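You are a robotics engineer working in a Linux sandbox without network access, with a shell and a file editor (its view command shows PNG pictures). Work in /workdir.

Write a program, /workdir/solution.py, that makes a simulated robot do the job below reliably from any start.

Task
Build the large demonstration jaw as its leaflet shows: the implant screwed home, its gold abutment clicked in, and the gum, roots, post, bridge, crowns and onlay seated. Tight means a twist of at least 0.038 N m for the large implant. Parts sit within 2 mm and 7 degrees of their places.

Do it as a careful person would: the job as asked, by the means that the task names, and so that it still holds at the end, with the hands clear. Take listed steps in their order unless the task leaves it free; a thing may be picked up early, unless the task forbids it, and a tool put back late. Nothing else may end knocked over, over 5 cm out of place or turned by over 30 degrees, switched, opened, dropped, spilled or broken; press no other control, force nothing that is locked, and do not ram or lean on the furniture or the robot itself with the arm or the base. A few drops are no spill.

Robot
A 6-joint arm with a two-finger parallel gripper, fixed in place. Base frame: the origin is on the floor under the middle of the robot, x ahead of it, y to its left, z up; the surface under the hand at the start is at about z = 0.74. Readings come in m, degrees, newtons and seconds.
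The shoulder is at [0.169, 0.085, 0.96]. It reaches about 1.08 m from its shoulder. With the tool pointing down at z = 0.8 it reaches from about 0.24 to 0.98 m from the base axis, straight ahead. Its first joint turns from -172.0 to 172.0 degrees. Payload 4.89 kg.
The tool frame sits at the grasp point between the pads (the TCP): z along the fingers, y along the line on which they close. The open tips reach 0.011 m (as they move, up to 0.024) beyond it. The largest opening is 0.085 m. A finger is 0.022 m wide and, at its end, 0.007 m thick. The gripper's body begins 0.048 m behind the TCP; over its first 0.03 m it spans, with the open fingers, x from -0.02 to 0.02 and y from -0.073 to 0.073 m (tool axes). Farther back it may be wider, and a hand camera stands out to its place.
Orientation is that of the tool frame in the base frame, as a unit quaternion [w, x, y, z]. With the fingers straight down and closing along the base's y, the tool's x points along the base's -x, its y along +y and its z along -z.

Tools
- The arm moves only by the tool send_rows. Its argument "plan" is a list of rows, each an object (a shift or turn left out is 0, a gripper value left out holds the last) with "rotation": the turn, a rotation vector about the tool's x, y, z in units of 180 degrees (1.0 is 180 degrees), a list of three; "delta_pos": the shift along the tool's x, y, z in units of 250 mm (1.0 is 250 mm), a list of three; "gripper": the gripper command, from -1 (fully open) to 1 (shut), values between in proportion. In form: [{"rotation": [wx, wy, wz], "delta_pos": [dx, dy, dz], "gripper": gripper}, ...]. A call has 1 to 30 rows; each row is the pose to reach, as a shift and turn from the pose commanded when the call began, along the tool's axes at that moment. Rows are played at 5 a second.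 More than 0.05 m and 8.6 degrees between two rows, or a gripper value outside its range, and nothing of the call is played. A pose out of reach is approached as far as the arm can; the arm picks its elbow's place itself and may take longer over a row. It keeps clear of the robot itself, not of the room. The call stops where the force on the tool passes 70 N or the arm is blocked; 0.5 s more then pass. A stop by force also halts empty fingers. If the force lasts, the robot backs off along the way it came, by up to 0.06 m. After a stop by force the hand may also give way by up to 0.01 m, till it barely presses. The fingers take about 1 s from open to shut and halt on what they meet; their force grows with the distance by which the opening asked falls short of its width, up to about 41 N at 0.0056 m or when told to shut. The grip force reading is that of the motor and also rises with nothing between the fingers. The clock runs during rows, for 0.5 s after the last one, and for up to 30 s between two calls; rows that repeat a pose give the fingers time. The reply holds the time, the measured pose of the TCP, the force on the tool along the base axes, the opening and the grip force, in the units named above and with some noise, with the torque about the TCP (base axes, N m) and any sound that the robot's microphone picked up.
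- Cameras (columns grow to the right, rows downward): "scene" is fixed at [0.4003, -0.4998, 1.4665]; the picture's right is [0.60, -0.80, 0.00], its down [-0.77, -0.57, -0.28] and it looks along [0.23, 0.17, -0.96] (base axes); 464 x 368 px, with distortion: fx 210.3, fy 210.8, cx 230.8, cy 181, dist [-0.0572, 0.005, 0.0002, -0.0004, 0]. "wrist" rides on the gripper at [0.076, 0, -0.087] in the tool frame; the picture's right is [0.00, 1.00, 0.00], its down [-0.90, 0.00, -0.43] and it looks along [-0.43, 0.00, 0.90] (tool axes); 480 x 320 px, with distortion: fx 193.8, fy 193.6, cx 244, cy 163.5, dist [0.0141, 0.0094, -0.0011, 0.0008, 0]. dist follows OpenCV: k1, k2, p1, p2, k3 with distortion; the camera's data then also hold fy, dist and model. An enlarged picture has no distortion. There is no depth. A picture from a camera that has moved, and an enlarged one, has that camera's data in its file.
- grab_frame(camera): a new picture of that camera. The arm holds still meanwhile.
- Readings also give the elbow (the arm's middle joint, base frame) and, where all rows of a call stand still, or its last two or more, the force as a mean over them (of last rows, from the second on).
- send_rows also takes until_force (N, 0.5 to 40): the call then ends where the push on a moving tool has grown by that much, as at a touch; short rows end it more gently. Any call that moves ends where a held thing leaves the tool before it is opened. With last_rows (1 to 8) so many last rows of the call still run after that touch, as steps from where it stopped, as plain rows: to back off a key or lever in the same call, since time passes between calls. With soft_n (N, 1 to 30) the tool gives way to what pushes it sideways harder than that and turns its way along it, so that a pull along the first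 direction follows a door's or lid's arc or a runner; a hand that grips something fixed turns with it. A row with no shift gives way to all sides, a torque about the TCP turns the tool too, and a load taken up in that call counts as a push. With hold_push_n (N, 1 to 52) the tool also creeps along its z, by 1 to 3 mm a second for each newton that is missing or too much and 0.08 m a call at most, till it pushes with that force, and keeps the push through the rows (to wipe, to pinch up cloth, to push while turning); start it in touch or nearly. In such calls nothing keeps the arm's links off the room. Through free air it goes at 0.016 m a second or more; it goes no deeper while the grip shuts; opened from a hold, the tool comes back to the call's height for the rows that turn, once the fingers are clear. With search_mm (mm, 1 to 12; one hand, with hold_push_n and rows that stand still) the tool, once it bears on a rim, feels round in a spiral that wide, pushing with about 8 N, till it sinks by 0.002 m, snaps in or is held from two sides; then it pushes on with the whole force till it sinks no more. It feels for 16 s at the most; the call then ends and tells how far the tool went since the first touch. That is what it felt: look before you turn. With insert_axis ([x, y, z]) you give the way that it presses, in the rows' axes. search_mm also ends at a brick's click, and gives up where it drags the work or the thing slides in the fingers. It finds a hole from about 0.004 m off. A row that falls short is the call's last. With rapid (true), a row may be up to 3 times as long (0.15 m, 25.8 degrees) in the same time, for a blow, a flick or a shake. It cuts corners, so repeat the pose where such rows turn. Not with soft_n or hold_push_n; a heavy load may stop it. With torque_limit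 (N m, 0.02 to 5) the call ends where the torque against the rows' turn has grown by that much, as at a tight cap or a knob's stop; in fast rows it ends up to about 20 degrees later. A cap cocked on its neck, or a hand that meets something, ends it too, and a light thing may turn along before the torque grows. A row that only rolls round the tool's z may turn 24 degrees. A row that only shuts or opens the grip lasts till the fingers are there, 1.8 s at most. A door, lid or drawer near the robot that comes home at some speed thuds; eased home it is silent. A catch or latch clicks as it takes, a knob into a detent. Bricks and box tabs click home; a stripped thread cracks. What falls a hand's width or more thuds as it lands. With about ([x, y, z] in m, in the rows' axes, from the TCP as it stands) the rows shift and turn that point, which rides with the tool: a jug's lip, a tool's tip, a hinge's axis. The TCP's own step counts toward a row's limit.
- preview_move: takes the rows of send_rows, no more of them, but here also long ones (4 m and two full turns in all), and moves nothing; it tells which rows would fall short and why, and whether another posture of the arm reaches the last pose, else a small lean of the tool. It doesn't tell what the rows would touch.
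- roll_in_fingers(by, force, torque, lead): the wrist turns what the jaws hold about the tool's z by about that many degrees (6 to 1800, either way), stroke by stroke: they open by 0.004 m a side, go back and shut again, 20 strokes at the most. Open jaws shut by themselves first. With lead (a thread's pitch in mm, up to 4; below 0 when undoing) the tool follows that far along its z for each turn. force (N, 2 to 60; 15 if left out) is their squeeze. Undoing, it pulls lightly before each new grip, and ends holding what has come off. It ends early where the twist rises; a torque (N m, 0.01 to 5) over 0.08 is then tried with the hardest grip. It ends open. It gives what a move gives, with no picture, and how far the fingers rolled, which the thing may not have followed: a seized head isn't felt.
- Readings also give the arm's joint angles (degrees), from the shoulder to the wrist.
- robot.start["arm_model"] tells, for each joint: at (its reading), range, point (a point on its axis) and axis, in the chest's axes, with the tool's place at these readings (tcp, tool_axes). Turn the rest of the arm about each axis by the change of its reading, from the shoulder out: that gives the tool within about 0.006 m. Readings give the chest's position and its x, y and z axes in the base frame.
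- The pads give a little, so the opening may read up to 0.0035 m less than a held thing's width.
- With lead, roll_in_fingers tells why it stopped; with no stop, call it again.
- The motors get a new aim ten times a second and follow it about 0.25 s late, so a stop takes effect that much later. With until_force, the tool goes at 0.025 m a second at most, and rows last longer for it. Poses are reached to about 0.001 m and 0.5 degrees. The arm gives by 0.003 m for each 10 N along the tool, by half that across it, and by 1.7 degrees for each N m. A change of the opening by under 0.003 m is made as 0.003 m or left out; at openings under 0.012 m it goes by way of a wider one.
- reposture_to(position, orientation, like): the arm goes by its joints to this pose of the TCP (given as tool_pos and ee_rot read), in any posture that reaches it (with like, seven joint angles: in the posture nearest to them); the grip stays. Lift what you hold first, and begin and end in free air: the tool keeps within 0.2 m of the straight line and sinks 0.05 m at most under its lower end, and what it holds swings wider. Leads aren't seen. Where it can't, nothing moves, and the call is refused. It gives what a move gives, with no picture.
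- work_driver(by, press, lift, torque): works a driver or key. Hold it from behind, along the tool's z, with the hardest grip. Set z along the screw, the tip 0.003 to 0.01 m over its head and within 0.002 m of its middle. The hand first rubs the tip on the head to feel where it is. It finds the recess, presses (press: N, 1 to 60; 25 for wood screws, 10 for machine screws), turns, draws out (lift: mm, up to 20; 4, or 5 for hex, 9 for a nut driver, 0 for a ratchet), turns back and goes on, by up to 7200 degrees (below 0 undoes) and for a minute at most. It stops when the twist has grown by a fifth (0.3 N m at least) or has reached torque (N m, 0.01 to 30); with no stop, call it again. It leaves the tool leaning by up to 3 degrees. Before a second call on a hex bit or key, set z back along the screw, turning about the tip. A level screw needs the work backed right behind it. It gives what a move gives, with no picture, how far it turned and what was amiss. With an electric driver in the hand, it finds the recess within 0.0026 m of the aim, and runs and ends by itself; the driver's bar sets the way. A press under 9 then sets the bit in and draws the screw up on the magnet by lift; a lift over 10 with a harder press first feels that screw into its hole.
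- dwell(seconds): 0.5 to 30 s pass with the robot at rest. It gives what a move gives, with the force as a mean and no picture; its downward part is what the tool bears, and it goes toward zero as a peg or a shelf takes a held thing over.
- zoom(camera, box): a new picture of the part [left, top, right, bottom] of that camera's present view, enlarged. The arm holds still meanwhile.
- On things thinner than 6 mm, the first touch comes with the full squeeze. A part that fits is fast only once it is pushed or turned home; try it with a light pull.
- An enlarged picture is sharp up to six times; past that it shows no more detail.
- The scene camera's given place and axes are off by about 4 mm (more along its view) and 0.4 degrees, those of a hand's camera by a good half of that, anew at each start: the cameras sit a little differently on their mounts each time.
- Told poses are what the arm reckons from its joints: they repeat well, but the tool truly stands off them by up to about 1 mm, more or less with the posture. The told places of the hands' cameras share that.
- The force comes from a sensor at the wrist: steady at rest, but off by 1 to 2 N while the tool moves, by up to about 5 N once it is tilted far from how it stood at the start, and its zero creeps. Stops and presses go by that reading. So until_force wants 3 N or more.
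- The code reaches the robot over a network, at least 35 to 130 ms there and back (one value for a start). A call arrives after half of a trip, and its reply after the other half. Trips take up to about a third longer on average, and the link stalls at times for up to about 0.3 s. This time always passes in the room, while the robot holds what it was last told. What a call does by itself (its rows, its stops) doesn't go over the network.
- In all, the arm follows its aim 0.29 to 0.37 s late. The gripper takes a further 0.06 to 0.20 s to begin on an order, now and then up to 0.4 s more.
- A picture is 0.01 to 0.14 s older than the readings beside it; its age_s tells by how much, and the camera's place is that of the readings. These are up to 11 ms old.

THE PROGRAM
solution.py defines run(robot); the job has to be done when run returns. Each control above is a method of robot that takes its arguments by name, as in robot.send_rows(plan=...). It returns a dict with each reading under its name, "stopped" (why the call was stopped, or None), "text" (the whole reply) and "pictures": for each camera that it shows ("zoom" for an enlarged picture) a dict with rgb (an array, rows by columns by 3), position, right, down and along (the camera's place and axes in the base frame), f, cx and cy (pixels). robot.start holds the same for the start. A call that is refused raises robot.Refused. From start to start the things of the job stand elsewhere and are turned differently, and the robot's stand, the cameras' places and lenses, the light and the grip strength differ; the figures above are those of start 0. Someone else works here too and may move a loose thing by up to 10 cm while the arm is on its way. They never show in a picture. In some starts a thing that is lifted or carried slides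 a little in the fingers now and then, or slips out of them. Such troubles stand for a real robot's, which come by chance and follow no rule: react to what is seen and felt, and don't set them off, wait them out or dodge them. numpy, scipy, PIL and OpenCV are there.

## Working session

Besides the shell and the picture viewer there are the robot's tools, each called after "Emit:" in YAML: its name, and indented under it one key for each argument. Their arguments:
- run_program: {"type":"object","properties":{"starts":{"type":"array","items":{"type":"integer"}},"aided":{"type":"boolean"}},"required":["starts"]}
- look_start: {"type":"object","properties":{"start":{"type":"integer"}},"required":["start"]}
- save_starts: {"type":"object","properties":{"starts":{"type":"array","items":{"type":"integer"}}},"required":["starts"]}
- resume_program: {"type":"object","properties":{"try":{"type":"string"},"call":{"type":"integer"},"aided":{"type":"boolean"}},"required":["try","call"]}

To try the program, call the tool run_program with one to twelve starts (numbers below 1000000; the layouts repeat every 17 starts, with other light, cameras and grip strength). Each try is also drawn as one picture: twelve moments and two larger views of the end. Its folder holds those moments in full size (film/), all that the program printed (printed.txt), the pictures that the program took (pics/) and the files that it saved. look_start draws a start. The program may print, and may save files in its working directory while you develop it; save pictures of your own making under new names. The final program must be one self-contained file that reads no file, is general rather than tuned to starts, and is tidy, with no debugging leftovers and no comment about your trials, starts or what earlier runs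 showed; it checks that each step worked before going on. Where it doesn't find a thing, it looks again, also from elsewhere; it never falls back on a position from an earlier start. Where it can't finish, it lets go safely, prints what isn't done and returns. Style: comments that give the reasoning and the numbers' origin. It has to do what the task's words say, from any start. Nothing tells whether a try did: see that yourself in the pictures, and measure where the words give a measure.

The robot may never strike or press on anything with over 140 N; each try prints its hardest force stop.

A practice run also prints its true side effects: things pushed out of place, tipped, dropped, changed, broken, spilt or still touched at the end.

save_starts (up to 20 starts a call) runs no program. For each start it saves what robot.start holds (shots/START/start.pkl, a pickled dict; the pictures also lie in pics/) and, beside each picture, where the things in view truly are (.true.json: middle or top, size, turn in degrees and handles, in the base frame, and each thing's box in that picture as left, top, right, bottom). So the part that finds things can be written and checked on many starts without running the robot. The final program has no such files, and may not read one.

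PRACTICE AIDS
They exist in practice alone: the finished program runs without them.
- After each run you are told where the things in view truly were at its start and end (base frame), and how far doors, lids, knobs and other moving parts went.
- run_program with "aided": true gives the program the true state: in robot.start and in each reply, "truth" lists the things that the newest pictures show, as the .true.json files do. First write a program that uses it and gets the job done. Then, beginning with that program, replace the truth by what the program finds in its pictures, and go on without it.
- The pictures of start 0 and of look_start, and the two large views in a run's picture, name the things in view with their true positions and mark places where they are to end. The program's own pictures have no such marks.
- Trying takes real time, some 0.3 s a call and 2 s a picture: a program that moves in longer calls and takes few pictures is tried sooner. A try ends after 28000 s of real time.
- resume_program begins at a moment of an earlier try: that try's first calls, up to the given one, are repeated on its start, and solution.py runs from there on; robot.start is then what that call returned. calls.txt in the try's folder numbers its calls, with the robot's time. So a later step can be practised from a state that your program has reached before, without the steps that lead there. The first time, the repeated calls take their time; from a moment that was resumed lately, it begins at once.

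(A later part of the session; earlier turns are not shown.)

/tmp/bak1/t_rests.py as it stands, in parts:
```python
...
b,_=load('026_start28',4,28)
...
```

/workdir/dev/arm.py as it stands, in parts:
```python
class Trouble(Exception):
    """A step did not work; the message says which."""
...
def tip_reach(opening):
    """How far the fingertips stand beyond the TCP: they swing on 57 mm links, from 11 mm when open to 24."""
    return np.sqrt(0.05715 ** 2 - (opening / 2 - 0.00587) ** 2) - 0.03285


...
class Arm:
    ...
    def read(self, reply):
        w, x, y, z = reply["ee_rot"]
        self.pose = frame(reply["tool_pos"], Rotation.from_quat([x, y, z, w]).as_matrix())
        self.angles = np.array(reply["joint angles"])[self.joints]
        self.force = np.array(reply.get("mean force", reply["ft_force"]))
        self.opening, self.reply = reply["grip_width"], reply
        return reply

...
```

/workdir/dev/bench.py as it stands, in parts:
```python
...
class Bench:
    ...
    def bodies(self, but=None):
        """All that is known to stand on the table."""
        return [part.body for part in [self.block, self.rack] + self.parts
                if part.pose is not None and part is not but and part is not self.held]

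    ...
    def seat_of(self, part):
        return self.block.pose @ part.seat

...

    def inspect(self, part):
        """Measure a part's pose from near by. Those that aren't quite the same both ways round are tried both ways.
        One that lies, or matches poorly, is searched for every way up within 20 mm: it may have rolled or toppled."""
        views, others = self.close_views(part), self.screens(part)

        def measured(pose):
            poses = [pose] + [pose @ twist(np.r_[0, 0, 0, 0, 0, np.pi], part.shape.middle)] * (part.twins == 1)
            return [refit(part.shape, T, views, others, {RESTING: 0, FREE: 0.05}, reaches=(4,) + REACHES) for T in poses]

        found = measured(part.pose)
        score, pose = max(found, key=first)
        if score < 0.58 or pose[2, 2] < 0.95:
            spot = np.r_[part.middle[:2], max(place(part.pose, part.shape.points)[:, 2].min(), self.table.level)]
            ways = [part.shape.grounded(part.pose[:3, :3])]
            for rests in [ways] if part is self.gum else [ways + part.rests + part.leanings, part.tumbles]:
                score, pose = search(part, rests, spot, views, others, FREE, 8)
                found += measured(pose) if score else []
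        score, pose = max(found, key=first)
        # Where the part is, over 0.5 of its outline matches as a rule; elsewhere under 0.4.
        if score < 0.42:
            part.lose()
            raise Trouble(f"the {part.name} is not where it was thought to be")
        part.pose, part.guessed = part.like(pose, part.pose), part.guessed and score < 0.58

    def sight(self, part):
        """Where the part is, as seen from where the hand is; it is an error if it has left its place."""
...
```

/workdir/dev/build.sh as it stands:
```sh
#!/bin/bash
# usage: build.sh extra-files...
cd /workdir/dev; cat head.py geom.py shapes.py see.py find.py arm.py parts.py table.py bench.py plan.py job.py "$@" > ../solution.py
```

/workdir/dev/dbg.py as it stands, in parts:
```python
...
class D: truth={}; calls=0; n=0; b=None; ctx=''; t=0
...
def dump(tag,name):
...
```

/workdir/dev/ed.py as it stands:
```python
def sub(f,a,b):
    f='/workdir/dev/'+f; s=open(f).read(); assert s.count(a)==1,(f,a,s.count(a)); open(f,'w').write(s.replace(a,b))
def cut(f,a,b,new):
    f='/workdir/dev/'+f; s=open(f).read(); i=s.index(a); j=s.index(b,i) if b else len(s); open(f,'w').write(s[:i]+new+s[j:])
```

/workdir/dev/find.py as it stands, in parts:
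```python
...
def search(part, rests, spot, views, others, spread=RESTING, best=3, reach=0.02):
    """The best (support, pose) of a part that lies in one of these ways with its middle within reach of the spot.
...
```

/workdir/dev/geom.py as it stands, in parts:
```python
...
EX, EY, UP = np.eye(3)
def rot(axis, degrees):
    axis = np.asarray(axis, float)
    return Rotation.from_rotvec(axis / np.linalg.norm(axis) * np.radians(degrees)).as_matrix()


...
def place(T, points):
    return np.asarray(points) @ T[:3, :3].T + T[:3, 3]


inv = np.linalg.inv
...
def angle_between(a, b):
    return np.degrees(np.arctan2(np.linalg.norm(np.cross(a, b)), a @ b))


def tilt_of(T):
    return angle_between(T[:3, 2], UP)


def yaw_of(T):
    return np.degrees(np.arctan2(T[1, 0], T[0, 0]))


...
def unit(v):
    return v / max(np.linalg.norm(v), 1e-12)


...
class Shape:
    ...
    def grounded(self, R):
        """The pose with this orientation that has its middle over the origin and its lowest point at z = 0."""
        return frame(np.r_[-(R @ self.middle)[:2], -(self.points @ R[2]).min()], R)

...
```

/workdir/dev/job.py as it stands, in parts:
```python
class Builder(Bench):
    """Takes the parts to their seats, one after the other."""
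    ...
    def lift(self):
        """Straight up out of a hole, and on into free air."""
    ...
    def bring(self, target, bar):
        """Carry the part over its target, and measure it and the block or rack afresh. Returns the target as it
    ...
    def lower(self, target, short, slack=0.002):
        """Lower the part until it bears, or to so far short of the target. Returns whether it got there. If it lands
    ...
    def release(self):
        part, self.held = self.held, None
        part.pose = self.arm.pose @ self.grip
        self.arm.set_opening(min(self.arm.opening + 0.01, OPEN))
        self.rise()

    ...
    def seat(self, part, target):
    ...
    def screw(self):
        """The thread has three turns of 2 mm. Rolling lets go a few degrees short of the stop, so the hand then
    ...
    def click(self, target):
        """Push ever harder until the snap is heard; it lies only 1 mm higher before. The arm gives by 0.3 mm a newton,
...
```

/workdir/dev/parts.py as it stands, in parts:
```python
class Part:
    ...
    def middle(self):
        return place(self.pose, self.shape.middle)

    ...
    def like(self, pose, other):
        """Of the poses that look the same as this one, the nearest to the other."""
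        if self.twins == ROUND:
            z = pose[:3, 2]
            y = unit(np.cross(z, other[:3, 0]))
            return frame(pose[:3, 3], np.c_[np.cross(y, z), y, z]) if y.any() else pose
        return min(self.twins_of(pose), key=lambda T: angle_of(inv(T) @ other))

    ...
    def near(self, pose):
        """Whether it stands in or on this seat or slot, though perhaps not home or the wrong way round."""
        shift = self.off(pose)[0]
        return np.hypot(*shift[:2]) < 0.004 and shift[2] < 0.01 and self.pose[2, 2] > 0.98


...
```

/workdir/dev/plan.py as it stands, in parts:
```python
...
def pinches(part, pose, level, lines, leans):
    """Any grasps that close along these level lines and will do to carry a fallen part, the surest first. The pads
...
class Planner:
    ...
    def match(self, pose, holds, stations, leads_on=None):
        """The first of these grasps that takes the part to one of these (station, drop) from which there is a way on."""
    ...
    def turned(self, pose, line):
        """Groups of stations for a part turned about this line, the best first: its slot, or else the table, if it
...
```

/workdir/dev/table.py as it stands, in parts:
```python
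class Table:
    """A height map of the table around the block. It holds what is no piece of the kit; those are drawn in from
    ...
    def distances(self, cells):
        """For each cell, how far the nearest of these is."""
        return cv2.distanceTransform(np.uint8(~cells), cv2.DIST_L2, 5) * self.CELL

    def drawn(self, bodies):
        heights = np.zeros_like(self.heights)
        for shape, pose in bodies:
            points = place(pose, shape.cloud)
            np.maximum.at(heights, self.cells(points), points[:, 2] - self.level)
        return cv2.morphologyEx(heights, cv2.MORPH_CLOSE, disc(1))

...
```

```bash
cd /workdir/dev; cat plan.py job.py
```

```text
class Grasp(NamedTuple):
    tool: np.ndarray  # the tool's pose in the part's frame
    width: float  # of the part between the pads
    opening: float  # of the fingers on their way down


def grasps(part, pose, level):
    """Ways to take hold of a part at this pose, the best first. The pads close along a level line on two opposite
    sides, and the tool may lean about that line."""
    axis, middle = pose[:3, 2], part.shape.middle
    standing, hold = abs(axis[2]) > 0.95, place(pose, [middle[0], middle[1], part.grip])
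    if standing:
        turns = (0, 180, 90, 270) + ((30, 210, 150, 330, 60, 240, 120, 300) if part.twins == ROUND else ())
        lines = [(rot(axis, turn) @ pose[:3, 1], hold) for turn in turns]
    else:
        across = unit(np.cross(axis, UP))
        lines = [(side * across, point) for point in (hold, place(pose, middle)) for side in (1, -1)]
        if abs(axis[2]) < 0.15:  # end to end, where there is no room at its sides
            lines += [(np.cross(across, side * UP), place(pose, middle)) for side in (1, -1)]
    cloud = place(pose, part.shape.cloud)
    for lean, (y, hold), higher in product((0, 12, -12, 24, -24, 35, -35, 45, -45, 55, -55), lines, (0, 0.0015, 0.003)):
        if higher and hold[2] - level < 0.02:
            continue
        hold = hold + UP * higher  # out of the way of the rack's or the gum's top
        z = rot(y, lean) @ (-axis if axis[2] > 0.95 else -UP)
        z = unit(z - y * (y @ z))
        R = np.c_[np.cross(y, z), y, z]
        # The pads' lowest corner goes this far under the hold, but stays 2 mm over the table. The hold then lies
        # in the middle of the level line across the pad, whose half width is 11 mm.
        sin, cos = abs(R[2, 0]) + 1e-9, -R[2, 2]
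        depth = min((part.depth if standing else 0.006) * cos + 0.011 * sin, hold[2] - level - 0.002)
        if depth < 0.0022:
            continue
        aside = max(0.0, 0.011 - depth / (2 * sin))
        tips = hold + R @ [aside * np.sign(R[2, 0]), 0, (depth - (0.011 - aside) * sin) / cos]
        yield from closings(pose, cloud, tips, R)


def pinches(part, pose, level, lines, leans):
    """Any grasps that close along these level lines and will do to carry a fallen part, the surest first. The pads
    touch it at least 1.5 mm inside their faces, at points that are opposite to within the 20 degrees that their
    friction safely holds."""
    cloud, middle = place(pose, part.shape.cloud), place(pose, part.shape.middle)
    heights = np.linspace(max(cloud[:, 2].min(), level) + 0.0014, cloud[:, 2].max() - 0.004, 5)
    scored = []
    for line, lean in product(lines, leans):
        z = rot(line, lean) @ -UP
        R = np.c_[np.cross(line, z), line, z]
        for aside, height in product(np.linspace(-1, 1, 19) * part.shape.radius, heights):
            tips = np.r_[middle[:2] + aside * unit(R[:2, 0]), height + 0.011 * abs(R[2, 0])]
            x, y, z = ((cloud - tips) @ R).T
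            inset = np.minimum(0.011 - np.abs(x), -z)
            between = y[inset > 0]
            if len(between) and np.ptp(between) > 0.008:
                touches = [(side * y > (side * between).max() - 0.0005) & (inset > 0.0015) for side in (1, -1)]
                if all(touch.any() for touch in touches):
                    skew = cdist(*[np.c_[x[touch], z[touch]] for touch in touches]).min() / np.ptp(between)
                    sure = min(0.005, *[inset[touch].max() for touch in touches]) - 0.01 * skew - 1e-5 * abs(lean)
                    scored += [(sure - 0.01 * abs(aside), tips, R)] * bool(skew < 0.36)
    for _, tips, R in sorted(scored, key=first, reverse=True):
        yield from closings(pose, cloud, tips, R)


def closings(pose, cloud, tips, R):
    """The grasps with the fingertips here, centred on what lies between them: with room to spare, or with little."""
    x, y, z = ((cloud - tips) @ R).T
    gripped = y[(np.abs(x) < 0.011) & (z < 0)]
    centre, width = (gripped.max() + gripped.min()) / 2, np.ptp(gripped)
    # The fingers come straight down, so a leaning pad passes more of the part than it ends up on.
    slid = x + R[2, 0] / R[2, 2] * (0.002 - z)
    passed = 2 * np.abs(y[(np.minimum(x, slid) < 0.014) & (np.maximum(x, slid) > -0.014) & (z < 0.002)] - centre).max()
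    tool = inv(pose) @ frame(tips + R @ [0, centre, -tip_reach(width)], R) if passed < OPEN else None
    return [Grasp(tool, width, passed + spare) for spare in (0.013, 0.007) if passed + spare < OPEN]


MILD, STEEP = 56.5, 72  # degrees that the tool may lean; at the latter the gripper's body is just over the table


class Planner:
    """Chooses the next move of a part, as (grasp, target, rise), or None. A part goes into the jaw only with the tool
    upright and closing across the jaw, where the fingers pass its neighbours. If it can't be taken so, it is first
    stood in the rack or on the table, turned towards upright, or just carried to a better spot."""

    def __init__(self, bench, part, margin, lean):
        self.arm, self.table, self.part, self.block, self.lean = bench.arm, bench.table, part, bench.block.pose, lean
        self.floor = self.table.floor(bench.bodies(part), margin)
        self.room = self.table.distances((self.floor > self.table.level + MM) | ~self.table.top)
        # Spots near the block are best; the flat card at the table's end is a last resort.
        spots = self.table.peaks(np.minimum(self.room, 0.07 + self.room / 100), 0.04, 0)
        self.spots = sorted((spot for spot in spots if 0.4 < np.linalg.norm(spot[:2]) < 0.88), key=lambda spot:
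                            np.linalg.norm(spot - self.block[:3, 3]) + 0.3 * self.table.card[self.table.cells(spot)])
        self.slots = []
        if part.slot is not None and bench.rack.pose is not None:
            slot = bench.rack.pose @ part.slot
            if self.floor[self.table.cells(slot[:3, 3])] < bench.rack.pose[2, 3] + RACK.high[2] + 0.002:
                self.slots = part.twins_of(slot, 8 if part.shape is POST else 2)  # the post's pin is round

    def rise_needed(self, pose, grasp, most=0.0):
        """How far over this pose the part must stay for the hand to keep 1.2 mm clear. None if that is over the most,
        if the tool leans too far, or by over 18 degrees sideways, or if the arm can't get there."""
        T = pose @ grasp.tool
        if abs(T[2, 1]) > 0.32 or T[2, 2] > -np.cos(np.radians(self.lean)):
            return None
        hand = hand_cloud(round(grasp.width / MM), round(grasp.opening / MM))
        for points in (hand[::41], hand):
            rise = 0.0012 - self.table.gap(self.floor, place(T, points))
            if rise > most:
                return None
        angles = self.arm.solve(shifted(T, UP * 0.06))
        if angles is None or self.table.gap(self.floor, self.arm.links(angles)) < 0.07:
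            return None
        return max(rise, 0.0)

    def on_table(self, R, count=32):
        """Free places for the part when it is turned so in the block's frame, at eight headings. It may fall by 2 mm."""
        rest = self.part.shape.grounded(R)
        poses = (frame(spot, self.block[:3, :3] @ rot(UP, heading)) @ rest
                 for spot in self.spots for heading in (0, 180, 90, 270, 45, 135, 225, 315))
        free = (pose for pose in poses if self.room[self.table.cells(place(pose, self.part.shape.points))].min() > 0.012)
        return [(pose, 0.002) for pose in islice(free, count)]

    def match(self, pose, holds, stations, leads_on=None):
        """The first of these grasps that takes the part to one of these (station, drop) from which there is a way on."""
        dead = set()
        for grasp in holds:
            if len(dead) < len(stations) and self.rise_needed(pose, grasp) is not None:
                for number, (station, drop) in enumerate(stations):
                    rise = None if number in dead else self.rise_needed(station, grasp, drop)
                    if rise is not None:
                        if leads_on is None or leads_on(station):
                            return grasp, station, rise
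                        dead.add(number)
        return None

    def seating(self, pose):
        part = self.part
        for grasp in grasps(part, pose, self.table.level):
            for seat in part.twins_of(self.block @ part.seat):
                T = seat @ grasp.tool
                if (T[2, 2] < -0.999 and abs(T[:3, 1] @ self.block[:3, 1]) > 0.999
                        and self.arm.solve(shifted(T, UP * 0.06)) is not None
                        and (pose is part.pose and part.near(seat) or self.rise_needed(pose, grasp) is not None)):
                    return grasp, seat, 0.0
        return None

    def staging(self, pose):
        """Stand it where it can be taken to its seat from."""
        stations = [(slot, self.part.drop) for slot in self.slots] or self.on_table(np.eye(3))
        return self.match(pose, grasps(self.part, pose, self.table.level), stations, self.seating)

    def righting(self, pose):
        """Turn a fallen part about the line between the pads, as far as the hand can."""
        tilt, across = tilt_of(pose), unit(np.cross(pose[:3, 2], UP) + 1e-6 * EX)
        lines = [rot(UP, turn) @ across for turn in range(0, 360, 45)] if tilt > 160 else [across] * bool(tilt > 18)
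        for line in lines:
            holds = list(pinches(self.part, pose, self.table.level, (line, -line), range(-70, 71, 7)))
            move = next(filter(None, (self.match(pose, holds, group) for group in self.turned(pose, line))), None)
            if move:
                return move
        return None

    def turned(self, pose, line):
        """Groups of stations for a part turned about this line, the best first: its slot, or else the table, if it
        comes to lie more nearly upright there even when it sways by 10 degrees. The less it has to tip, the better."""
        part, tilt, groups = self.part, tilt_of(pose), defaultdict(list)
        for left in np.arange(0, tilt - 17, 7):
            if left <= part.slant:
                # It slants about the middle of its peg, raised so that its flange clears the rim.
                slant = np.r_[UP * part.shape.high[0] * np.sin(np.radians(left)), -np.radians(left) * line @ pose[:3, :3]]
                groups[-1, 0] += [(slot @ twist(slant, 0.004 * UP), part.drop) for slot in self.slots]
            ways = [self.block[:3, :3].T @ rot(line, tilt - left + sway) @ pose[:3, :3] for sway in (0, -10, 10)]
            ends = [tilt_of(part.shape.settled(R)) for R in ways]
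            if max(ends) < tilt - 25 and np.ptp(ends) < 25 and (part.slot is None or min(ends) > 80):
                groups[round(ends[0] / 25), abs(left - ends[0]) // 15] += self.on_table(ways[0])
        return [groups[rank] for rank in sorted(groups)]

    def shifting(self, pose):
        """Carry it, more or less as it lies, to where one of the other moves can be made."""
        part, R = self.part, self.block[:3, :3].T @ pose[:3, :3]

        def leads_on(station):
            lying = frame(np.r_[place(station, part.shape.middle)[:2], self.table.level])
            lying = lying @ part.shape.grounded(part.shape.settled(station[:3, :3]))
            return self.seating(lying) or self.staging(lying) or (self.lean == STEEP and self.righting(lying))

        lines = [rot(UP, turn) @ EX for turn in range(0, 360, 15)]
        holds = chain(grasps(part, pose, self.table.level), pinches(part, pose, self.table.level, lines, (0, 20, -20)))
        return self.match(pose, holds, self.on_table(part.shape.settled(R)) + self.on_table(R), leads_on)


def next_move(bench, part, aside=False):
    """Few moves and mild leans are best, but a margin (in cells of 2 mm) is better than none, and it grows
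    each time that the fingers have met something. Also returns whether the target is the seat."""
    seating, staging, righting, shifting = Planner.seating, Planner.staging, Planner.righting, Planner.shifting
    tiers = {MILD: [(seating, 2), (seating, 1), (staging, 2), (seating, 0), (staging, 1), (shifting, 2), (shifting, 1)],
             STEEP: [(righting, 2), (shifting, 2), (righting, 1), (shifting, 1), (staging, 0), (shifting, 0)]}
    for lean, kinds in tiers.items():
        for kind, margin in kinds:
            move = not (aside and kind is seating) and kind(Planner(bench, part, margin + part.bumps, lean), part.pose)
            if move:
                return *move, kind is seating
    return None


class Builder(Bench):
    """Takes the parts to their seats, one after the other."""

    def __init__(self, robot):
        super().__init__(robot)
        self.implant, self.abutment = self.parts[0], self.parts[7]

    def build(self):
        # Those of the last four that were set before a neighbour are looked at once more.
        for part in self.parts + self.parts[-4:-1]:
            self.install(part)

    def install(self, part):
        """Look at the part and move it, until it is seen to sit in its place."""
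        part.seated, stale, troubles = False, False, 0
        for _ in range(16):
            try:
                if stale or part.pose is None:
                    self.survey()
                    stale = False
                if part.pose is None:
                    part.not_at = []
                    raise Trouble("it was not found")
                self.inspect(part)
                if part.brought and not self.in_place(part) and part.near(self.seat_of(part)):
                    self.glance(self.block)  # it may have shifted as the part went in
                if self.in_place(part):
                    part.seated = True
                    return
                self.advance(part)
            except (Trouble, self.robot.Refused) as trouble:
                print(f"{part.name}: {trouble}")
                self.let_go()
                stale, troubles = True, troubles + 1
                if troubles == 7:
                    break
        raise Trouble(f"the {part.name} could not be seated")

    def in_place(self, part):
        """A little inside the 2 mm and 7 degrees that are allowed."""
        shift, angle = part.off(self.seat_of(part))
        return part.fast and np.linalg.norm(shift) < 0.0018 and angle < 6

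    def neighbours(self, part, within):
        """The loose parts so near to this one as seen from above, the nearest first."""
        tree = cKDTree(place(part.pose, part.shape.cloud)[:, :2])
        gaps = [(tree.query(place(other.pose, other.shape.cloud)[::3, :2])[0].min(), other) for other in self.parts
                if other.pose is not None and other not in (part, self.gum)
                and not other.seated and not self.in_rack(other, other.pose)]
        return [other for gap, other in sorted(gaps, key=first) if gap < within]

    def advance(self, wanted):
        """One move towards the seat: of the part itself, or else of a loose one that lies on it or is in the way of
        the fingers, or in the way of such a one."""
        queue = (wanted is self.gum and self.neighbours(wanted, 0.003)) or [wanted]
        for part in queue:
            if part is not wanted:
                self.inspect(part)
            move = next_move(self, part, aside=part is not wanted)
            if move:
                break
            queue += [other for other in self.neighbours(part, 0.045) if other not in queue]
        else:
            wanted.lose()
            raise Trouble("there is no way to take hold of it")
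        grasp, target, rise, final = move
        self.take_hold(part, grasp)
        if final:
            self.seat(part, target)
        else:
            self.lift()
            self.put(target, rise)

    # The hand's steps

    def descend(self, T):
        """Feel the way down to T, the last 60 mm straight down. Returns whether something was met first."""
        above = shifted(T, UP * np.clip(self.arm.aim[2, 3] - T[2, 3], 0, 0.06))
        return self.arm.feel(above) or self.arm.feel(T)

    def take_hold(self, part, grasp):
        self.go(self.over(part.pose @ grasp.tool, grasp.opening), grasp.opening)
        self.glance(part)
        T = part.pose @ grasp.tool
        if self.descend(T) and np.linalg.norm((self.arm.pose - T)[:3, 3]) > 0.0015:
            part.bumps += 1
            raise Trouble(f"the fingers met something beside the {part.name}")
        self.arm.set_opening(0)
        # The pads give by up to 3.5 mm.
        if not -0.0045 < self.arm.opening - grasp.width < 0.0015:
            self.arm.set_opening(grasp.opening)
            raise Trouble(f"the fingers did not close on the {part.name}")
        part.guessed, part.not_at, part.bumps = False, [], 0
        # The pads centre it between them; along them it stays where it was.
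        self.held, self.grip = part, shifted(inv(grasp.tool), (inv(self.arm.pose) @ T)[:3, 3] * [1, 0, 1])

    def lift(self):
        """Straight up out of a hole, and on into free air."""
        free = self.over(self.arm.aim)
        stuck = self.arm.feel(shifted(self.arm.aim, UP * min(free[2, 3] - self.arm.aim[2, 3], 0.06)), 5)
        self.check_hold()
        if stuck:
            self.release()
            raise Trouble("it is stuck")
        self.arm.follow([free])

    def check_hold(self):
        """Every part is over 10 mm wide."""
        if self.arm.opening < 0.006:
            self.held.pose = self.held = None
            raise Trouble("it slipped out of the fingers")

    def measure_grip(self):
        """How the part sits in the fingers. It may have slid along the pads, or turned about the line between them.
        It is taken to have done so only if that matches clearly better."""
        self.check_hold()
        part, tool = self.held, self.arm.pose
        views, options = [self.eye.take_of(part.shape, tool @ self.grip, 0.012)], {"axes": tool[:3, :3]}
        slid = {(0.7, 0.3, 0.4, 0.5, 2, 0.7): 0, (0.5, 0.3, 4, 0.5, 2, 0.7): 0.03}
        found = [refit(part.shape, tool @ self.grip, views, (), slid, **options)]
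        for turn, slide in product(range(-40, 41, 10), (0, 0.006, 0.012)):
            pose = shifted(tool @ self.swung(turn), -UP * slide)
            found.append(refit(part.shape, pose, views, (), {(3, 0.3, 4, 0.5, 8, 0.7): 0.12 + 5 * slide}, **options))
        self.grip = inv(tool) @ part.like(max(found, key=first)[1], tool @ self.grip)

    def bring(self, target, bar):
        """Carry the part over its target, and measure it and the block or rack afresh. Returns the target as it
        then is. The gum would hide the block, so the look is from 70 mm beside it."""
        if bar is not None:
            aside = target[:3, 1] * (0.07 if self.held is self.gum else 0)
            self.go(self.over(shifted(target, aside) @ inv(self.grip)))
            on_bar = inv(bar.pose) @ target
            self.glance(bar)
            target = bar.pose @ on_bar
        if bar is None or self.held is self.gum:
            self.go(self.over(target @ inv(self.grip)))
        self.measure_grip()
        return target

    def height_over(self, target):
        return (self.arm.pose @ self.grip - target)[2, 3]

    def lower(self, target, short, slack=0.002):
        """Lower the part until it bears, or to so far short of the target. Returns whether it got there. If it lands
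        on a rim it is tried beside that, in steps of the holes' play; feeling round under load would drag the light
        block or rack along."""
        for x, y in ((0, 0), (1.3, 0), (-1.3, 0), (0, 1.3), (0, -1.3), (2.6, 0), (-2.6, 0)):
            T = shifted(target, UP * (short or -0.002)) @ inv(self.grip)
            T = shifted(T, (x * np.cross(UP, T[:3, 1]) + y * T[:3, 1]) * MM)
            self.descend(T)
            if self.height_over(target) > short + slack:
                self.arm.feel(T, 9)
            self.check_hold()
            if self.height_over(target) <= short + slack:
                return True
            self.arm.line(shifted(self.arm.aim, UP * 0.005))
        return False

    def release(self):
        part, self.held = self.held, None
        part.pose = self.arm.pose @ self.grip
        self.arm.set_opening(min(self.arm.opening + 0.01, OPEN))
        self.rise()

    def put(self, target, rise=0.0):
        """Stand the part in the rack or on the table."""
        part = self.held
        rack = self.rack if self.in_rack(part, target) else None
        target = self.bring(target, rack)
        if not self.lower(target, rise, 0.003):
            raise Trouble(f"the {part.name} could not be put down")
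        if rack:
            self.sight(rack)  # nothing is let go over a hole that has gone
        self.release()
        part.pose = target

    def in_rack(self, part, pose):
        return any(np.linalg.norm((hole - pose)[:3, 3]) < 0.008 for hole in self.holes(part))

    def seat(self, part, target):
        if not (part.catch and part.near(target)):
            self.lift()
            for _ in range(3):
                target = self.bring(target, self.block)
                part.brought = True
                # A root is let go a little early: the fingertips stay 1.5 mm over the gum.
                tips = place(target @ inv(self.grip), UP * tip_reach(self.arm.opening))[2]
                short = max(0, self.gum.pose[2, 3] + GUM.high[2] + 0.0015 - tips) if self.gum.seated else 0
                if self.lower(target, short, 0.002 + part.catch):
                    self.sight(self.block)
                    break
                self.lift()
            else:
                raise Trouble("it did not go in")
        if part is self.implant:
            self.screw()
        if part is self.abutment:
            self.click(target)
        part.fast = True
        self.release()
        part.pose = target

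    def screw(self):
        """The thread has three turns of 2 mm. Rolling lets go a few degrees short of the stop, so the hand then
        turns on until the twist is 0.07 N m, well over the 0.038 asked for, and 6 degrees more. That can't strip
        the thread: the pads slip first."""
        for degrees in (1200, 200, 200, 200):
            reply = self.arm.read(self.robot.roll_in_fingers(by=degrees, lead=2, torque=0.06, force=35))
            self.arm.aim = self.arm.pose
            if reply["stopped"]:
                self.arm.follow([self.arm.aim @ frame(R=rot(UP, min(0, 120 - self.arm.angles[5])))])
                self.arm.set_opening(0)
                if self.arm.play([self.arm.aim @ frame(R=rot(UP, turn)) for turn in range(1, 31)], torque_limit=0.07):
                    self.arm.play([self.arm.aim @ frame(R=rot(UP, turn)) for turn in (2, 4, 6, 6)])
                    return
        self.release()
        raise Trouble("it did not become tight")

    def click(self, target):
        """Push ever harder until the snap is heard; it lies only 1 mm higher before. The arm gives by 0.3 mm a newton,
        so it aims that much deeper. No push fit takes over 45 N, so after the last push it is home if it is down."""
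        for force in (12, 20, 28, 36, 44, 52):
            if force <= 40:
                deeper = shifted(target, -UP * (0.006 + force * 0.0003))
                self.arm.line(deeper @ inv(self.grip), step=0.004, rest=1, until_force=force)
            else:
                self.arm.play([self.arm.aim] * 15, hold_push_n=force)
            heard = "snap" in self.arm.reply["text"]
            self.arm.relax()
            if heard:
                return
        if self.height_over(target) > 0.0003:
            self.release()
            raise Trouble("it did not click in")

    def let_go(self):
        """Leave the hand empty and in free air. What it holds goes back where it came from."""
        part = self.held
        try:
            if part is not None:
                self.check_hold()
                self.lift()
                self.put(part.pose)
        except (Trouble, self.robot.Refused):
            if self.held is not None:
                self.release()
        if self.table is not None:
            self.rise()

    def retire(self):
        """With open fingers to 0.1 m over the work."""
        self.let_go()
        self.go(shifted(self.arm.aim, 0.1 * UP - 0.05 * outward(self.arm.aim[:3, 3])), OPEN)


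def run(robot):
    builder = Builder(robot)
    try:
        builder.build()
        print("The jaw is built.")
    except (Trouble, robot.Refused) as trouble:
        print(f"Stopped: {trouble}. Not done:", ", ".join(part.name for part in builder.parts if not part.seated))
    try:
        builder.retire()
    except (Trouble, robot.Refused) as trouble:
        print(f"The hand could not be drawn back: {trouble}")
```

```bash
cd /workdir/dev; cat dbg.py drop.py rep.sh t_inspect.py off.py ed.py; ls ../runs | tail -20
```

```text
# ---- development logging ----
import pickle, time, traceback
np.set_printoptions(precision=1, suppress=True, linewidth=200)
NAMES={'implant':'large implant','gum':'gum strip','canine root':'hollow canine root','post':'core post','abutment':'implant abutment','bridge':'large bridge','pointed crown':'large pointed crown','implant crown':'large implant crown','onlay':'molar onlay','block':'demonstration jaw block','rack':'root rack'}
class D: truth={}; calls=0; n=0; b=None; ctx=''; t=0
class Proxy:
    def __init__(s,r): s.r=r; s.start=r.start; s.Refused=r.Refused; s.note(r.start)
    def note(s,r):
        for t in r.get('truth') or []:
            o=D.truth.get(t['name'])
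            if o and np.linalg.norm(np.subtract(o['centre'],t['centre']))>.012 and not (D.b and D.b.held and NAMES.get(D.b.held.name,D.b.held.name)==t['name']) and t['name']!=getattr(D,'last',None): print('   ## MOVED',t['name'],np.subtract(t['centre'],o['centre'])*1000,'tilt',t.get('tilt'),'call',D.calls)
            D.truth[t['name']]=t
    def __getattr__(s,n):
        def f(**k):
            r=getattr(s.r,n)(**k); D.calls+=1; s.note(r); D.t=r.get('time_s',D.t)
            if 'tool_pos' in r: D.file.write('%d %s %s %s %s F %s M %s w %.1f %s\n'%(D.calls,n,len(k.get('plan',[])),{a:b for a,b in k.items() if a!='plan'},np.array(r['tool_pos'])*1000,r['ft_force'],r['moment'],r['grip_width']*1000,(r['stopped'] or '')[:40]))
            h=[l for l in r['text'].split('\n') if l.startswith('heard')]
            if h or (r['stopped'] and 'until_force' not in k) or 'search_mm' in k: print('   ##',D.calls,n,r['stopped'],h,[l for l in r['text'].split('\n') if 'search' in l or 'felt' in l or 'first touch' in l])
            if D.b and D.b.held: D.last=NAMES.get(D.b.held.name,D.b.held.name)
            return r
        return f
def rv(T): return np.degrees(Rotation.from_matrix(T[:3,:3]).as_rotvec())
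def vs_truth(p,pose):
    t=D.truth.get(NAMES.get(p.name,p.name))
    if not t: return ''
    return 'err %s yaw %.0f tilt %s/%.0f'%((place(pose,p.shape.middle)-t['centre'])*1000,wrap(yaw_of(pose)-t['yaw']),t.get('tilt'),angle_between(pose[:3,2],UP))
_refit=refit
def refit(shape,pose,views,others,spreads,**o):
    poses=[fit(shape,pose,views,others,s,**o) for s in spreads]; sc=[support(shape,T,views,others) for T in poses]
    D.scores.append('/'.join('%.0f'%(100*x) for x in sc)); D.views=views; D.others=others
    r=_refit(shape,pose,views,others,spreads,**o); D.fits.append((shape,r[1],r[0])); return r
def dump(tag,name):
    if not D.fits: return
    shape,pose,_=max(D.fits,key=lambda f:f[2]); ims=[]
    for v in D.views:
        im=np.uint8(np.clip(v.rgb[...,::-1]*1.3,0,255)).copy()
        for u in outline(shape,pose,v,D.others,110)[1]: cv2.circle(im,tuple((u*8).astype(int)),7,(255,255,0),-1,cv2.LINE_AA,3)
        ims.append(im)
    D.n+=1; cv2.imwrite('v%03d_%s_%s.jpg'%(D.n,tag,name.replace(' ','_')),np.hstack(ims))
    D.log.append((D.n,tag,name,[(cv2.imencode('.png',v.rgb)[1],v.told,v.pose,v.f,v.centre,v.blockers[0][1],D.b.arm.opening) for v in D.views],pose,{p.name:(p.pose,p.seated) for p in D.b.parts+[D.b.block,D.b.rack]},dict(D.truth)))
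def hook(name,after):
    old=getattr(Builder,name)
    def new(s,*a,**k):
        D.scores=[]; D.fits=[]; before=(s.grip,a[0].pose if a and isinstance(a[0],Part) else None,s.held); r=None
        try: r=old(s,*a,**k); return r
        finally:
            try: after(s,before,r,*a)
            except Exception: traceback.print_exc()
    setattr(Builder,name,new)
def a_inspect(s,b,r,p):
    if p.pose is None: print(' inspect',p.name,D.scores,'LOST')
    else:
        sh,an=p.off(s.seat_of(p)); print(' inspect',p.name,D.scores,'seat %s %.1f'%(sh*1000,an) if np.linalg.norm(sh)<.02 else place(inv(s.block.pose),p.middle)*1000,vs_truth(p,p.pose),'call',D.calls)
    dump('inspect',p.name)
def a_glance(s,b,r,p):
    print('  glance',p.name,D.scores,(place(p.pose,p.shape.middle)-place(b[1],p.shape.middle))*1000,'%.2f'%angle_of(inv(p.pose)@b[1])); dump('glance',p.name)
def a_sight(s,b,r,p):
    if s.held and s.arm.pose[2,3]-s.over(s.arm.pose)[2,3]<-.021 or r is None: print('  sight',p.name,D.scores,r is not None and (place(r,p.shape.middle)-p.middle)*1000); dump('sight',p.name)
def a_grip(s,b,r):
    if s.held: print('  in hand',D.scores,(place(s.grip,s.held.shape.middle)-place(b[0],s.held.shape.middle))*1000,rv(s.grip@inv(b[0])),vs_truth(s.held,s.arm.pose@s.grip)); dump('held',s.held.name)
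def a_hold(s,b,r,p,g): print('  hold %.1f of %.1f lean %.0f'%(s.arm.opening*1000,g.width*1000,angle_between(s.arm.pose[:3,2],-UP)),'call',D.calls)
def a_lower(s,b,r,t,short,*a): print('  lower',r,place(inv(t),(s.arm.pose@s.grip)[:3,3])*1000,'short %.1f'%(short*1000),s.arm.force,'call',D.calls)
def a_survey(s,b,r):
    print('survey',D.calls,'mount',s.eye.mount[:3,3]*1000,[(p.name,'MISSING' if p.pose is None else vs_truth(p,p.pose)) for p in s.parts+[s.block,s.rack] if p.pose is None or (NAMES.get(p.name,p.name) in D.truth and np.linalg.norm((p.middle-D.truth[NAMES.get(p.name,p.name)]['centre'])[:2])>.006)])
def a_install(s,b,r,p):
    print('==',p.name,p.seated,'call',D.calls,'t %.0f'%D.t,'real %.0f'%(time.time()-D.t0))
def a_click(s,b,r,t): print('   click %.1f'%(s.height_over(t)*1000))
for n,f in dict(inspect=a_inspect,glance=a_glance,sight=a_sight,measure_grip=a_grip,take_hold=a_hold,lower=a_lower,survey=a_survey,install=a_install,click=a_click).items(): hook(n,f)
_next=next_move
def next_move(b,p,aside=False):
    t0=time.process_time(); m=_next(b,p,aside)
    if not m or not m[3]:
        print('  plan',p.name,m and (place(inv(b.block.pose),m[1][:3,3])*1000,'%.0f'%angle_between(m[1][:3,2],UP)),'%.0fs'%(time.process_time()-t0))
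        t=copy(b.table); t.views=t.masks=None; D.k=getattr(D,'k',0)+1
        if not m: pickle.dump((t.__dict__,{q.name:(q.pose,q.seated) for q in b.parts+[b.block,b.rack]},p.name),open('noplan%d.pkl'%D.k,'wb'))
    return m
_init=Builder.__init__
def init(s,robot): _init(s,robot); D.b=s
Builder.__init__=init
def summary():
    T=D.truth; b=T.get(NAMES['block'])
    if b:
        B=frame([*b['centre'][:2],.7405],rot(UP,b['yaw']))
        for p in D.b.parts:
            t=T.get(NAMES.get(p.name,p.name))
            if t: print('END',p.name,(place(inv(B),t['centre'])-place(p.seat,p.shape.middle))*1000,wrap(t['yaw']-b['yaw']),t['tilt'])
_run=run
def run(robot):
    D.t0=time.time(); D.file=open('replies.txt','w',buffering=1); D.log=[]; D.truth={}; D.calls=D.n=0; D.b=None
    try: _run(Proxy(robot))
    except Exception: traceback.print_exc(); print(traceback.format_exc())
    summary()
    pickle.dump(D.log,open('log.pkl','wb'))
    print(' '*3000)

# ---- development: made-up slips ----
_get=Proxy.__getattr__
def getattr_(s,n):
    f=_get(s,n)
    if n!='send_rows': return f
    def g(**k):
        b=D.b
        if not hasattr(D,'rng'):
            D.rng=np.random.default_rng(int(s.start['pictures']['scene']['rgb'].sum())+DROPSEED); D.left=None; D.done=set(); D.cur=None
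        if not b or not b.held: D.cur=None; return f(**k)
        if D.cur is None:
            D.cur=b.held; D.left=None
            if b.held.name not in D.done and D.rng.random()<DROPS.get(b.held.name,DROPS['*']): D.left=int(D.rng.integers(12,62))
        if D.left is None or 'torque_limit' in k or k.get('until_force',0)>8 or 'gripper' in k['plan'][0]: return f(**k)
        if D.left>=len(k['plan']): D.left-=len(k['plan']); return f(**k)
        k['plan']=k['plan'][:max(D.left,1)]; D.left=None; r=f(**k)
        if r['stopped']: return r
        D.done.add(b.held.name); w=r['grip_width']; z={'delta_pos':[0,0,0],'rotation':[0,0,0]}
        f(plan=[dict(z,gripper=float(np.clip(1-2*(w+.012)/OPEN,-1,1)))]*3); r=f(plan=[dict(z,gripper=1)]*3)
        t=D.truth.get(NAMES.get(b.held.name,b.held.name))
        print('   ## DROP',b.held.name,'from',place(inv(b.block.pose),r['tool_pos'])*1000,'w %.0f'%(r['grip_width']*1000),'call',D.calls)
        r=dict(r); r['stopped']='the held thing left the tool'; return r
    return g
Proxy.__getattr__=getattr_
def a_survey2(s,b,r):
    for n in getattr(D,'done',set())-getattr(D,'shown',set()):
        t=D.truth.get(NAMES.get(n,n)); p=next(p for p in s.parts if p.name==n)
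        if t: print('   ## LIES',n,place(inv(s.block.pose),t['centre'])*1000,'tilt',t['tilt'],'found' if p.pose is not None and np.linalg.norm(p.middle-t['centre'])<.012 else 'NOT FOUND')
    D.shown=set(getattr(D,'done',set()))
hook('survey',a_survey2)
DROPSEED=0
DROPS={'*':0.25,'post':.5,'abutment':.5,'pointed crown':.5,'implant crown':.5,'onlay':.5,'bridge':.5,'gum':.4}
_install=Builder.install
def install(s,p):
    if p.name in D.failed: return
    try: _install(s,p)
    except Trouble as e:
        t=D.truth.get(NAMES.get(p.name,p.name)); D.failed.add(p.name)
        print('   ## FAILED',p.name,t and (place(inv(s.block.pose),t['centre'])*1000,t['tilt']))
        if p.name=='gum': raise
        s.missing=lambda: [q for q in Builder.missing(s) if q.name not in D.failed]
Builder.install=install; D.failed=set()
#!/bin/bash
# short report of runs/NNN_*
for d in /workdir/runs/$1_*; do echo "--- $(basename $d) $(grep -c . $d/calls.txt) calls $(grep '^==' $d/printed.txt | tail -1)"; grep -E "^ *## |^[a-zA-Z]|Error|False|LOST" $d/printed.txt | grep -v -E "^END|twist at the wrist|torque grew|^==|^survey [0-9]+ mount \[[^]]*\] \[\]|heard: snap" | cut -c1-${2:-200} | head -${3:-14}; done
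exec(open('/workdir/dev/off.py').read())
def offline(folder,n):
    name,V,pose,poses,truth=logged(folder,n)
    class R: start=pickle.load(open(f'/workdir/shots/0/start.pkl','rb'))
    b=Builder(R)
    for p in b.parts+[b.block,b.rack]: p.pose,p.seated=poses[p.name]
    class T: level=b.block.pose[2,3]
    b.table=T; p=next(p for p in b.parts if p.name==name); p.pose=pose; b.close_views=lambda part:V; t0=time.time()
    try: b.inspect(p)
    except Trouble as e: print(e); p.pose=pose
    t=truth.get(NAMES.get(name,name)); O=b.screens(p)
    print(folder,n,name,'%.2f -> %.2f'%(support(p.shape,pose,V,O),support(*p.body,V,O)),'tilt %.0f/%s'%(angle_between(p.pose[:3,2],UP),t['tilt']),(p.middle-t['centre'])*1000,'%.0fs'%(time.time()-t0))
    ims=[]
    for v in V:
        im=np.uint8(np.clip(v.rgb*1.3,0,255)).copy()
        for u in outline(*p.body,v,O,130)[1]: cv2.circle(im,tuple((u*8).astype(int)),7,(0,255,255),-1,cv2.LINE_AA,3)
        ims.append(im)
    return ims
if __name__=='__main__':
    ims=[]
    for a in sys.argv[1:]:
        f,n=a.split(':'); ims+=offline(f,int(n))
    sheet(ims,3)
import pickle,sys,time
for f in ('head','geom','shapes','see','find','arm','parts','table','bench','plan','job'): exec(open(f'/workdir/dev/{f}.py').read())
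np.set_printoptions(precision=2,suppress=True,linewidth=200)
NAMES={'implant':'large implant','gum':'gum strip','canine root':'hollow canine root','post':'core post','abutment':'implant abutment','bridge':'large bridge','pointed crown':'large pointed crown','implant crown':'large implant crown','onlay':'molar onlay','block':'demonstration jaw block','rack':'root rack'}
def survey(k):
    L=pickle.load(open(f'/workdir/data/survey{k}.pkl','rb'))
    if k<17: return [View(p) for p,_ in L['views']],L['truth'],View(L['scene'])
    V=[View(p,told,np.eye(4),[(hand_shape(round(o/MM)),tool)]) for p,told,tool,o in L['views']]
    global CAL; CAL=V[L['n']:]
    return V[:L['n']],L['truth'],View(L['scene'])
def tpose(t,z=.7405): return frame([t['centre'][0],t['centre'][1],z],rot(UP,t['yaw']))
def sheet(ims,cols,out='/workdir/m1.png'):
    ims=list(ims)
    while len(ims)%cols: ims.append(ims[0]*0)
    cv2.imwrite(out,np.vstack([np.hstack(ims[r:r+cols]) for r in range(0,len(ims),cols)])[...,::-1])
def setup(k):
    V,T,S=survey(k); B=tpose(T[NAMES['block']])
    if k>=17:
        W=facing(V,B[:3,3]+UP*.03)+CAL; B=fit(BLOCK,B,W,(),(10,10,8,.01,.01,10),(6,4,3),count=300); B[2,3]=.7405; B,mount=fit(BLOCK,B,W,(),LEVEL,(6,4)+REACHES,mount=np.eye(4),count=300)
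        print('  cal',(B[:2,3]-T[NAMES['block']]['centre'][:2])*1000,mount[:3,3]*1000,'%.2f'%angle_of(mount),['%.2f'%support(BLOCK,B,[v]) for v in W])
        for v in V: v.set_mount(mount)
    bodies=[(BLOCK,B)]+[(s,fit(s,tpose(T[NAMES[n]],B[2,3]),V,spread=LEVEL)) for s,n in ((RACK,'rack'),(GUM,'gum'))]
    return V,T,B,bodies

def overlay(shape,pose,v,others=(),size=110,out=220):
    c=v.project(place(pose,shape.middle))[0]; k=out/size
    im=cv2.warpAffine(np.uint8(np.clip(v.rgb*1.4,0,255)),np.array([[k,0,out/2-k*c[0]],[0,k,out/2-k*c[1]]]),(out,out),flags=cv2.INTER_CUBIC)
    for u in outline(shape,pose,v,others,70)[1]: cv2.circle(im,tuple((((u-c)*k+out/2)*8).astype(int)),7,(0,255,255),-1,cv2.LINE_AA,3)
    return im

def load(folder,n,k=0):
    class R: start=pickle.load(open(f'/workdir/shots/{k%17}/start.pkl','rb'))
    b=Builder(R); td,poses,name=pickle.load(open(f'/workdir/runs/{folder}/noplan{n}.pkl','rb'))
    b.table=Table.__new__(Table); b.table.__dict__=td
    for p in b.parts+[b.block,b.rack]: p.pose,p.seated=poses[p.name]
    return b,next(p for p in b.parts if p.name==name)
def logged(folder,n):
    L=pickle.load(open(f'/workdir/runs/{folder}/log.pkl','rb'))
    _,tag,name,vs,pose,poses,truth=next(l for l in L if l[0]==n); V=[]
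    for png,told,vp,f,c,tool,o in vs:
        V.append(View({'rgb':cv2.imdecode(png,1),'f':f,'cx':c[0],'cy':c[1]},told,inv(told)@vp,[(hand_shape(round(o/MM)),tool)]))
    return name,V,pose,poses,truth
def sub(f,a,b):
    f='/workdir/dev/'+f; s=open(f).read(); assert s.count(a)==1,(f,a,s.count(a)); open(f,'w').write(s.replace(a,b))
def cut(f,a,b,new):
    f='/workdir/dev/'+f; s=open(f).read(); i=s.index(a); j=s.index(b,i) if b else len(s); open(f,'w').write(s[:i]+new+s[j:])
026_start13
026_start14
026_start15
026_start16
026_start24
026_start26
026_start27
026_start28
026_start29
026_start30
026_start9
027_start31
027_start32
027_start33
027_start34
027_start35
027_start36
027_start37
027_start38
028_start35
```

```bash
cd /workdir/dev; df -h /workdir | tail -1; du -sh ../runs; mkdir -p /tmp/bak2; cp *.py /tmp/bak2/; cat t_rests.py; cat > /tmp/e.py <<'EOF'
exec(open('/workdir/dev/ed.py').read())
# B, E
cut('job.py','    def seat(self, part, target):','    def screw(self):','''    def seat(self, part, target):
        part.brought = True
        if not (part.catch and part.near(target)):
            self.insert(target)
            target = part.like(self.seat_of(part), target)
        T = self.arm.pose
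        # Turned in the fingers, the implant can't be rolled about its axis. It is left in its socket for a new grasp.
        if part is self.implant and angle_between(T[:3, 2], -UP) > 3.5:
            return self.release()
        if part is self.implant:
            self.screw()
        if part is self.abutment:
            self.click(target)
        part.fast = True
        self.release()
        part.pose = target

    def insert(self, target):
        for _ in range(3):
            self.lift()
            target = self.bring(target, self.block)
            # A root is let go a little early: the pads' lowest corner stays 1.5 mm over the gum.
            T = target @ inv(self.grip)
            corner = place(T, UP * tip_reach(self.arm.opening))[2] - 0.011 * abs(T[2, 0])
            short = max(0, self.gum.pose[2, 3] + GUM.high[2] + 0.0015 - corner) if self.gum.seated else 0
            if self.lower(target, short, 0.002 + self.held.catch):
                self.sight(self.block)
                return
        raise Trouble("it did not go in")

''')
# F
cut('bench.py','        found = measured(part.pose)','        score, pose = max(found, key=first)\n        # Where','''        found = measured(part.pose)
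        ways = [part.shape.grounded(part.pose[:3, :3])]
        for number, level in enumerate(self.levels(part)):
            score, pose = max(found, key=first)
            if score < 0.58 or (pose[2, 2] < 0.95 and number == 0):
                for rests in [ways] if part is self.gum else [ways + part.rests + part.leanings, part.tumbles]:
                    score, pose = search(part, rests, np.r_[part.middle[:2], level], views, others, FREE, 8)
                    found += measured(pose) if score else []
''')
sub('bench.py','''    def inspect(self, part):''','''    def levels(self, part):
        """What the part may lie on: the level that it was thought at, the table, and any face of over 2 square cm
        within 30 mm. Levels that differ by under 4 mm count as one."""
        around = np.zeros_like(self.table.top)
        around[self.table.cells(part.middle)] = True
        heights = self.table.drawn(self.bodies(part))[self.table.distances(around) < 0.03]
        faces, cells = np.unique(heights.round(3), return_counts=True)
        levels = [max(place(part.pose, part.shape.points)[:, 2].min(), self.table.level)]
        for level in self.table.level + np.r_[0, faces[cells > 50]]:
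            levels += [level] * all(abs(level - other) > 0.004 for other in levels)
        return levels

    def inspect(self, part):''')
# H
cut('plan.py','        tilt, across = tilt_of(pose), unit(','    def turned(self','''        if tilt_of(pose) > 160:
            lines = [rot(UP, yaw_of(pose) + turn) @ EY for turn in range(0, 360, 45)]
        else:
            lines = [unit(np.cross(pose[:3, 2], UP))] * bool(tilt_of(pose) > 18)
        holds = [list(pinches(self.part, pose, self.table.level, (line, -line), range(-70, 71, 7))) for line in lines]
        groups = [(rank, some, stations) for line, some in zip(lines, holds) for rank, stations in self.turned(pose, line).items()]
        return next(filter(None, (self.match(pose, some, stations) for _, some, stations in sorted(groups, key=first))), None)

''')
sub('plan.py','"""Groups of stations for a part turned about this line, the best first: its slot','"""Stations by rank for a part turned about this line: its slot')
sub('plan.py','        return [groups[rank] for rank in sorted(groups)]','        return groups')
# log surveys
sub('dbg.py','_next=next_move','''_sweep=Builder.sweep
def sweep(s,block):
    state={p.name:(p.pose,p.seated,p.brought,p.not_at) for p in s.parts+[s.block,s.rack]}; V=_sweep(s,block)
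    if s.table is not None:
        pickle.dump((state,s.eye.mount,[(cv2.imencode('.png',v.rgb)[1],v.told,v.f,v.centre,v.blockers[0][1]) for v in V],dict(D.truth)),open('sweep%d.pkl'%s.sweeps,'wb'))
    return V
Builder.sweep=sweep
_next=next_move''')
sub('dbg.py',"print('survey',D.calls,","print('survey',D.calls,'#%d'%s.sweeps,")
sub('rep.sh','^survey [0-9]+ mount','^survey [0-9]+ #[0-9]+ mount')
sub('t_inspect.py','''    class T: level=b.block.pose[2,3]
    b.table=T;''','''    T=Table.__new__(Table); T.level=b.block.pose[2,3]; T.corner=b.block.pose[:3,3]-[.62,.62,0]; T.top=np.ones((620,620),bool); T.heights=np.zeros((620,620),np.float32)
    b.table=T;''')
EOF
python3 /tmp/e.py; export OMP_NUM_THREADS=1 OPENBLAS_NUM_THREADS=1; (python3 t_inspect.py 027_start36:4 & python3 t_rests.py 8 ; wait)
```

```text
/dev/vda        252G  5.3G   76G   7% /
3.7G	../runs
exec(open('/workdir/dev/off.py').read())
def chain_(b,p):
    s=''; t0=time.time()
    for i in range(6):
        m=next_move(b,p)
        if not m: s+=' NOPLAN'; break
        g,target,rise,final=m; A,Z=p.pose@g.tool,target@g.tool
        if final: s+=' seat'; break
        rack=b.in_rack(p,target); R=target[:3,:3]
        p.pose=min(b.holes(p),key=lambda h:np.linalg.norm(h-target)) if rack and tilt_of(target)>1 else target if rack else frame(np.r_[place(target,p.shape.middle)[:2],b.table.level])@p.shape.grounded(p.shape.settled(R))
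        s+=' [%.0f>%.0f r%.0f t%.0f>%.0f%s]'%(tilt_of(A@frame(R=DOWN))*np.sign(A[2,0]),tilt_of(Z@frame(R=DOWN))*np.sign(Z[2,0]),rise*1000,tilt_of(target),tilt_of(p.pose),' rack'*rack)
    return s+' %.0fs'%(time.time()-t0)
if __name__=='__main__':
  b,_=load('026_start28',4,28)
  for i in map(int,sys.argv[1:]):
    p=b.parts[i]
    for q in b.parts[:i]: q.pose=b.seat_of(q); q.seated=True
    for rest in p.rests[1:]:
        for h in (10,130):
            p.pose=b.block.pose@frame([-.038,-.165,0],rot(UP,h))@rest; u=rest[2,:3]
            print(p.name,'%.0f@%.0f'%(tilt_of(rest),np.degrees(np.arctan2(u[1],u[0]))),chain_(b,p),flush=True)
027_start36 4 implant 0.34 -> 0.53 tilt 63/63 [-0.56  0.42 -0.11] 3s
bridge 178@136  [56>-66 r1 t59>0] seat 28s
bridge 178@136  [56>-66 r0 t59>0] seat 30s
bridge 77@-88  NOPLAN 72s
bridge 77@-88  NOPLAN 73s
bridge 78@88  NOPLAN 72s
bridge 78@88  NOPLAN 74s
bridge 128@-90  NOPLAN 75s
bridge 128@-90  NOPLAN 80s
bridge 84@175  [-0>70 r0 t14>0] seat 65s
Still running in the background as job /tmp/bash_jobs.1000/338d7ed5fc18 (pid 8165).
```

```bash
kill -- -$(cat /tmp/bash_jobs.1000/338d7ed5fc18/pid); cd /workdir/dev; sed -i 's/^DROPSEED=0/DROPSEED=1/' drop.py; ./build.sh dbg.py drop.py; python3 -m pyflakes ../solution.py 2>/dev/null | head; python3 -c "import ast;ast.parse(open('../solution.py').read())"
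```

```text
(no output)
```

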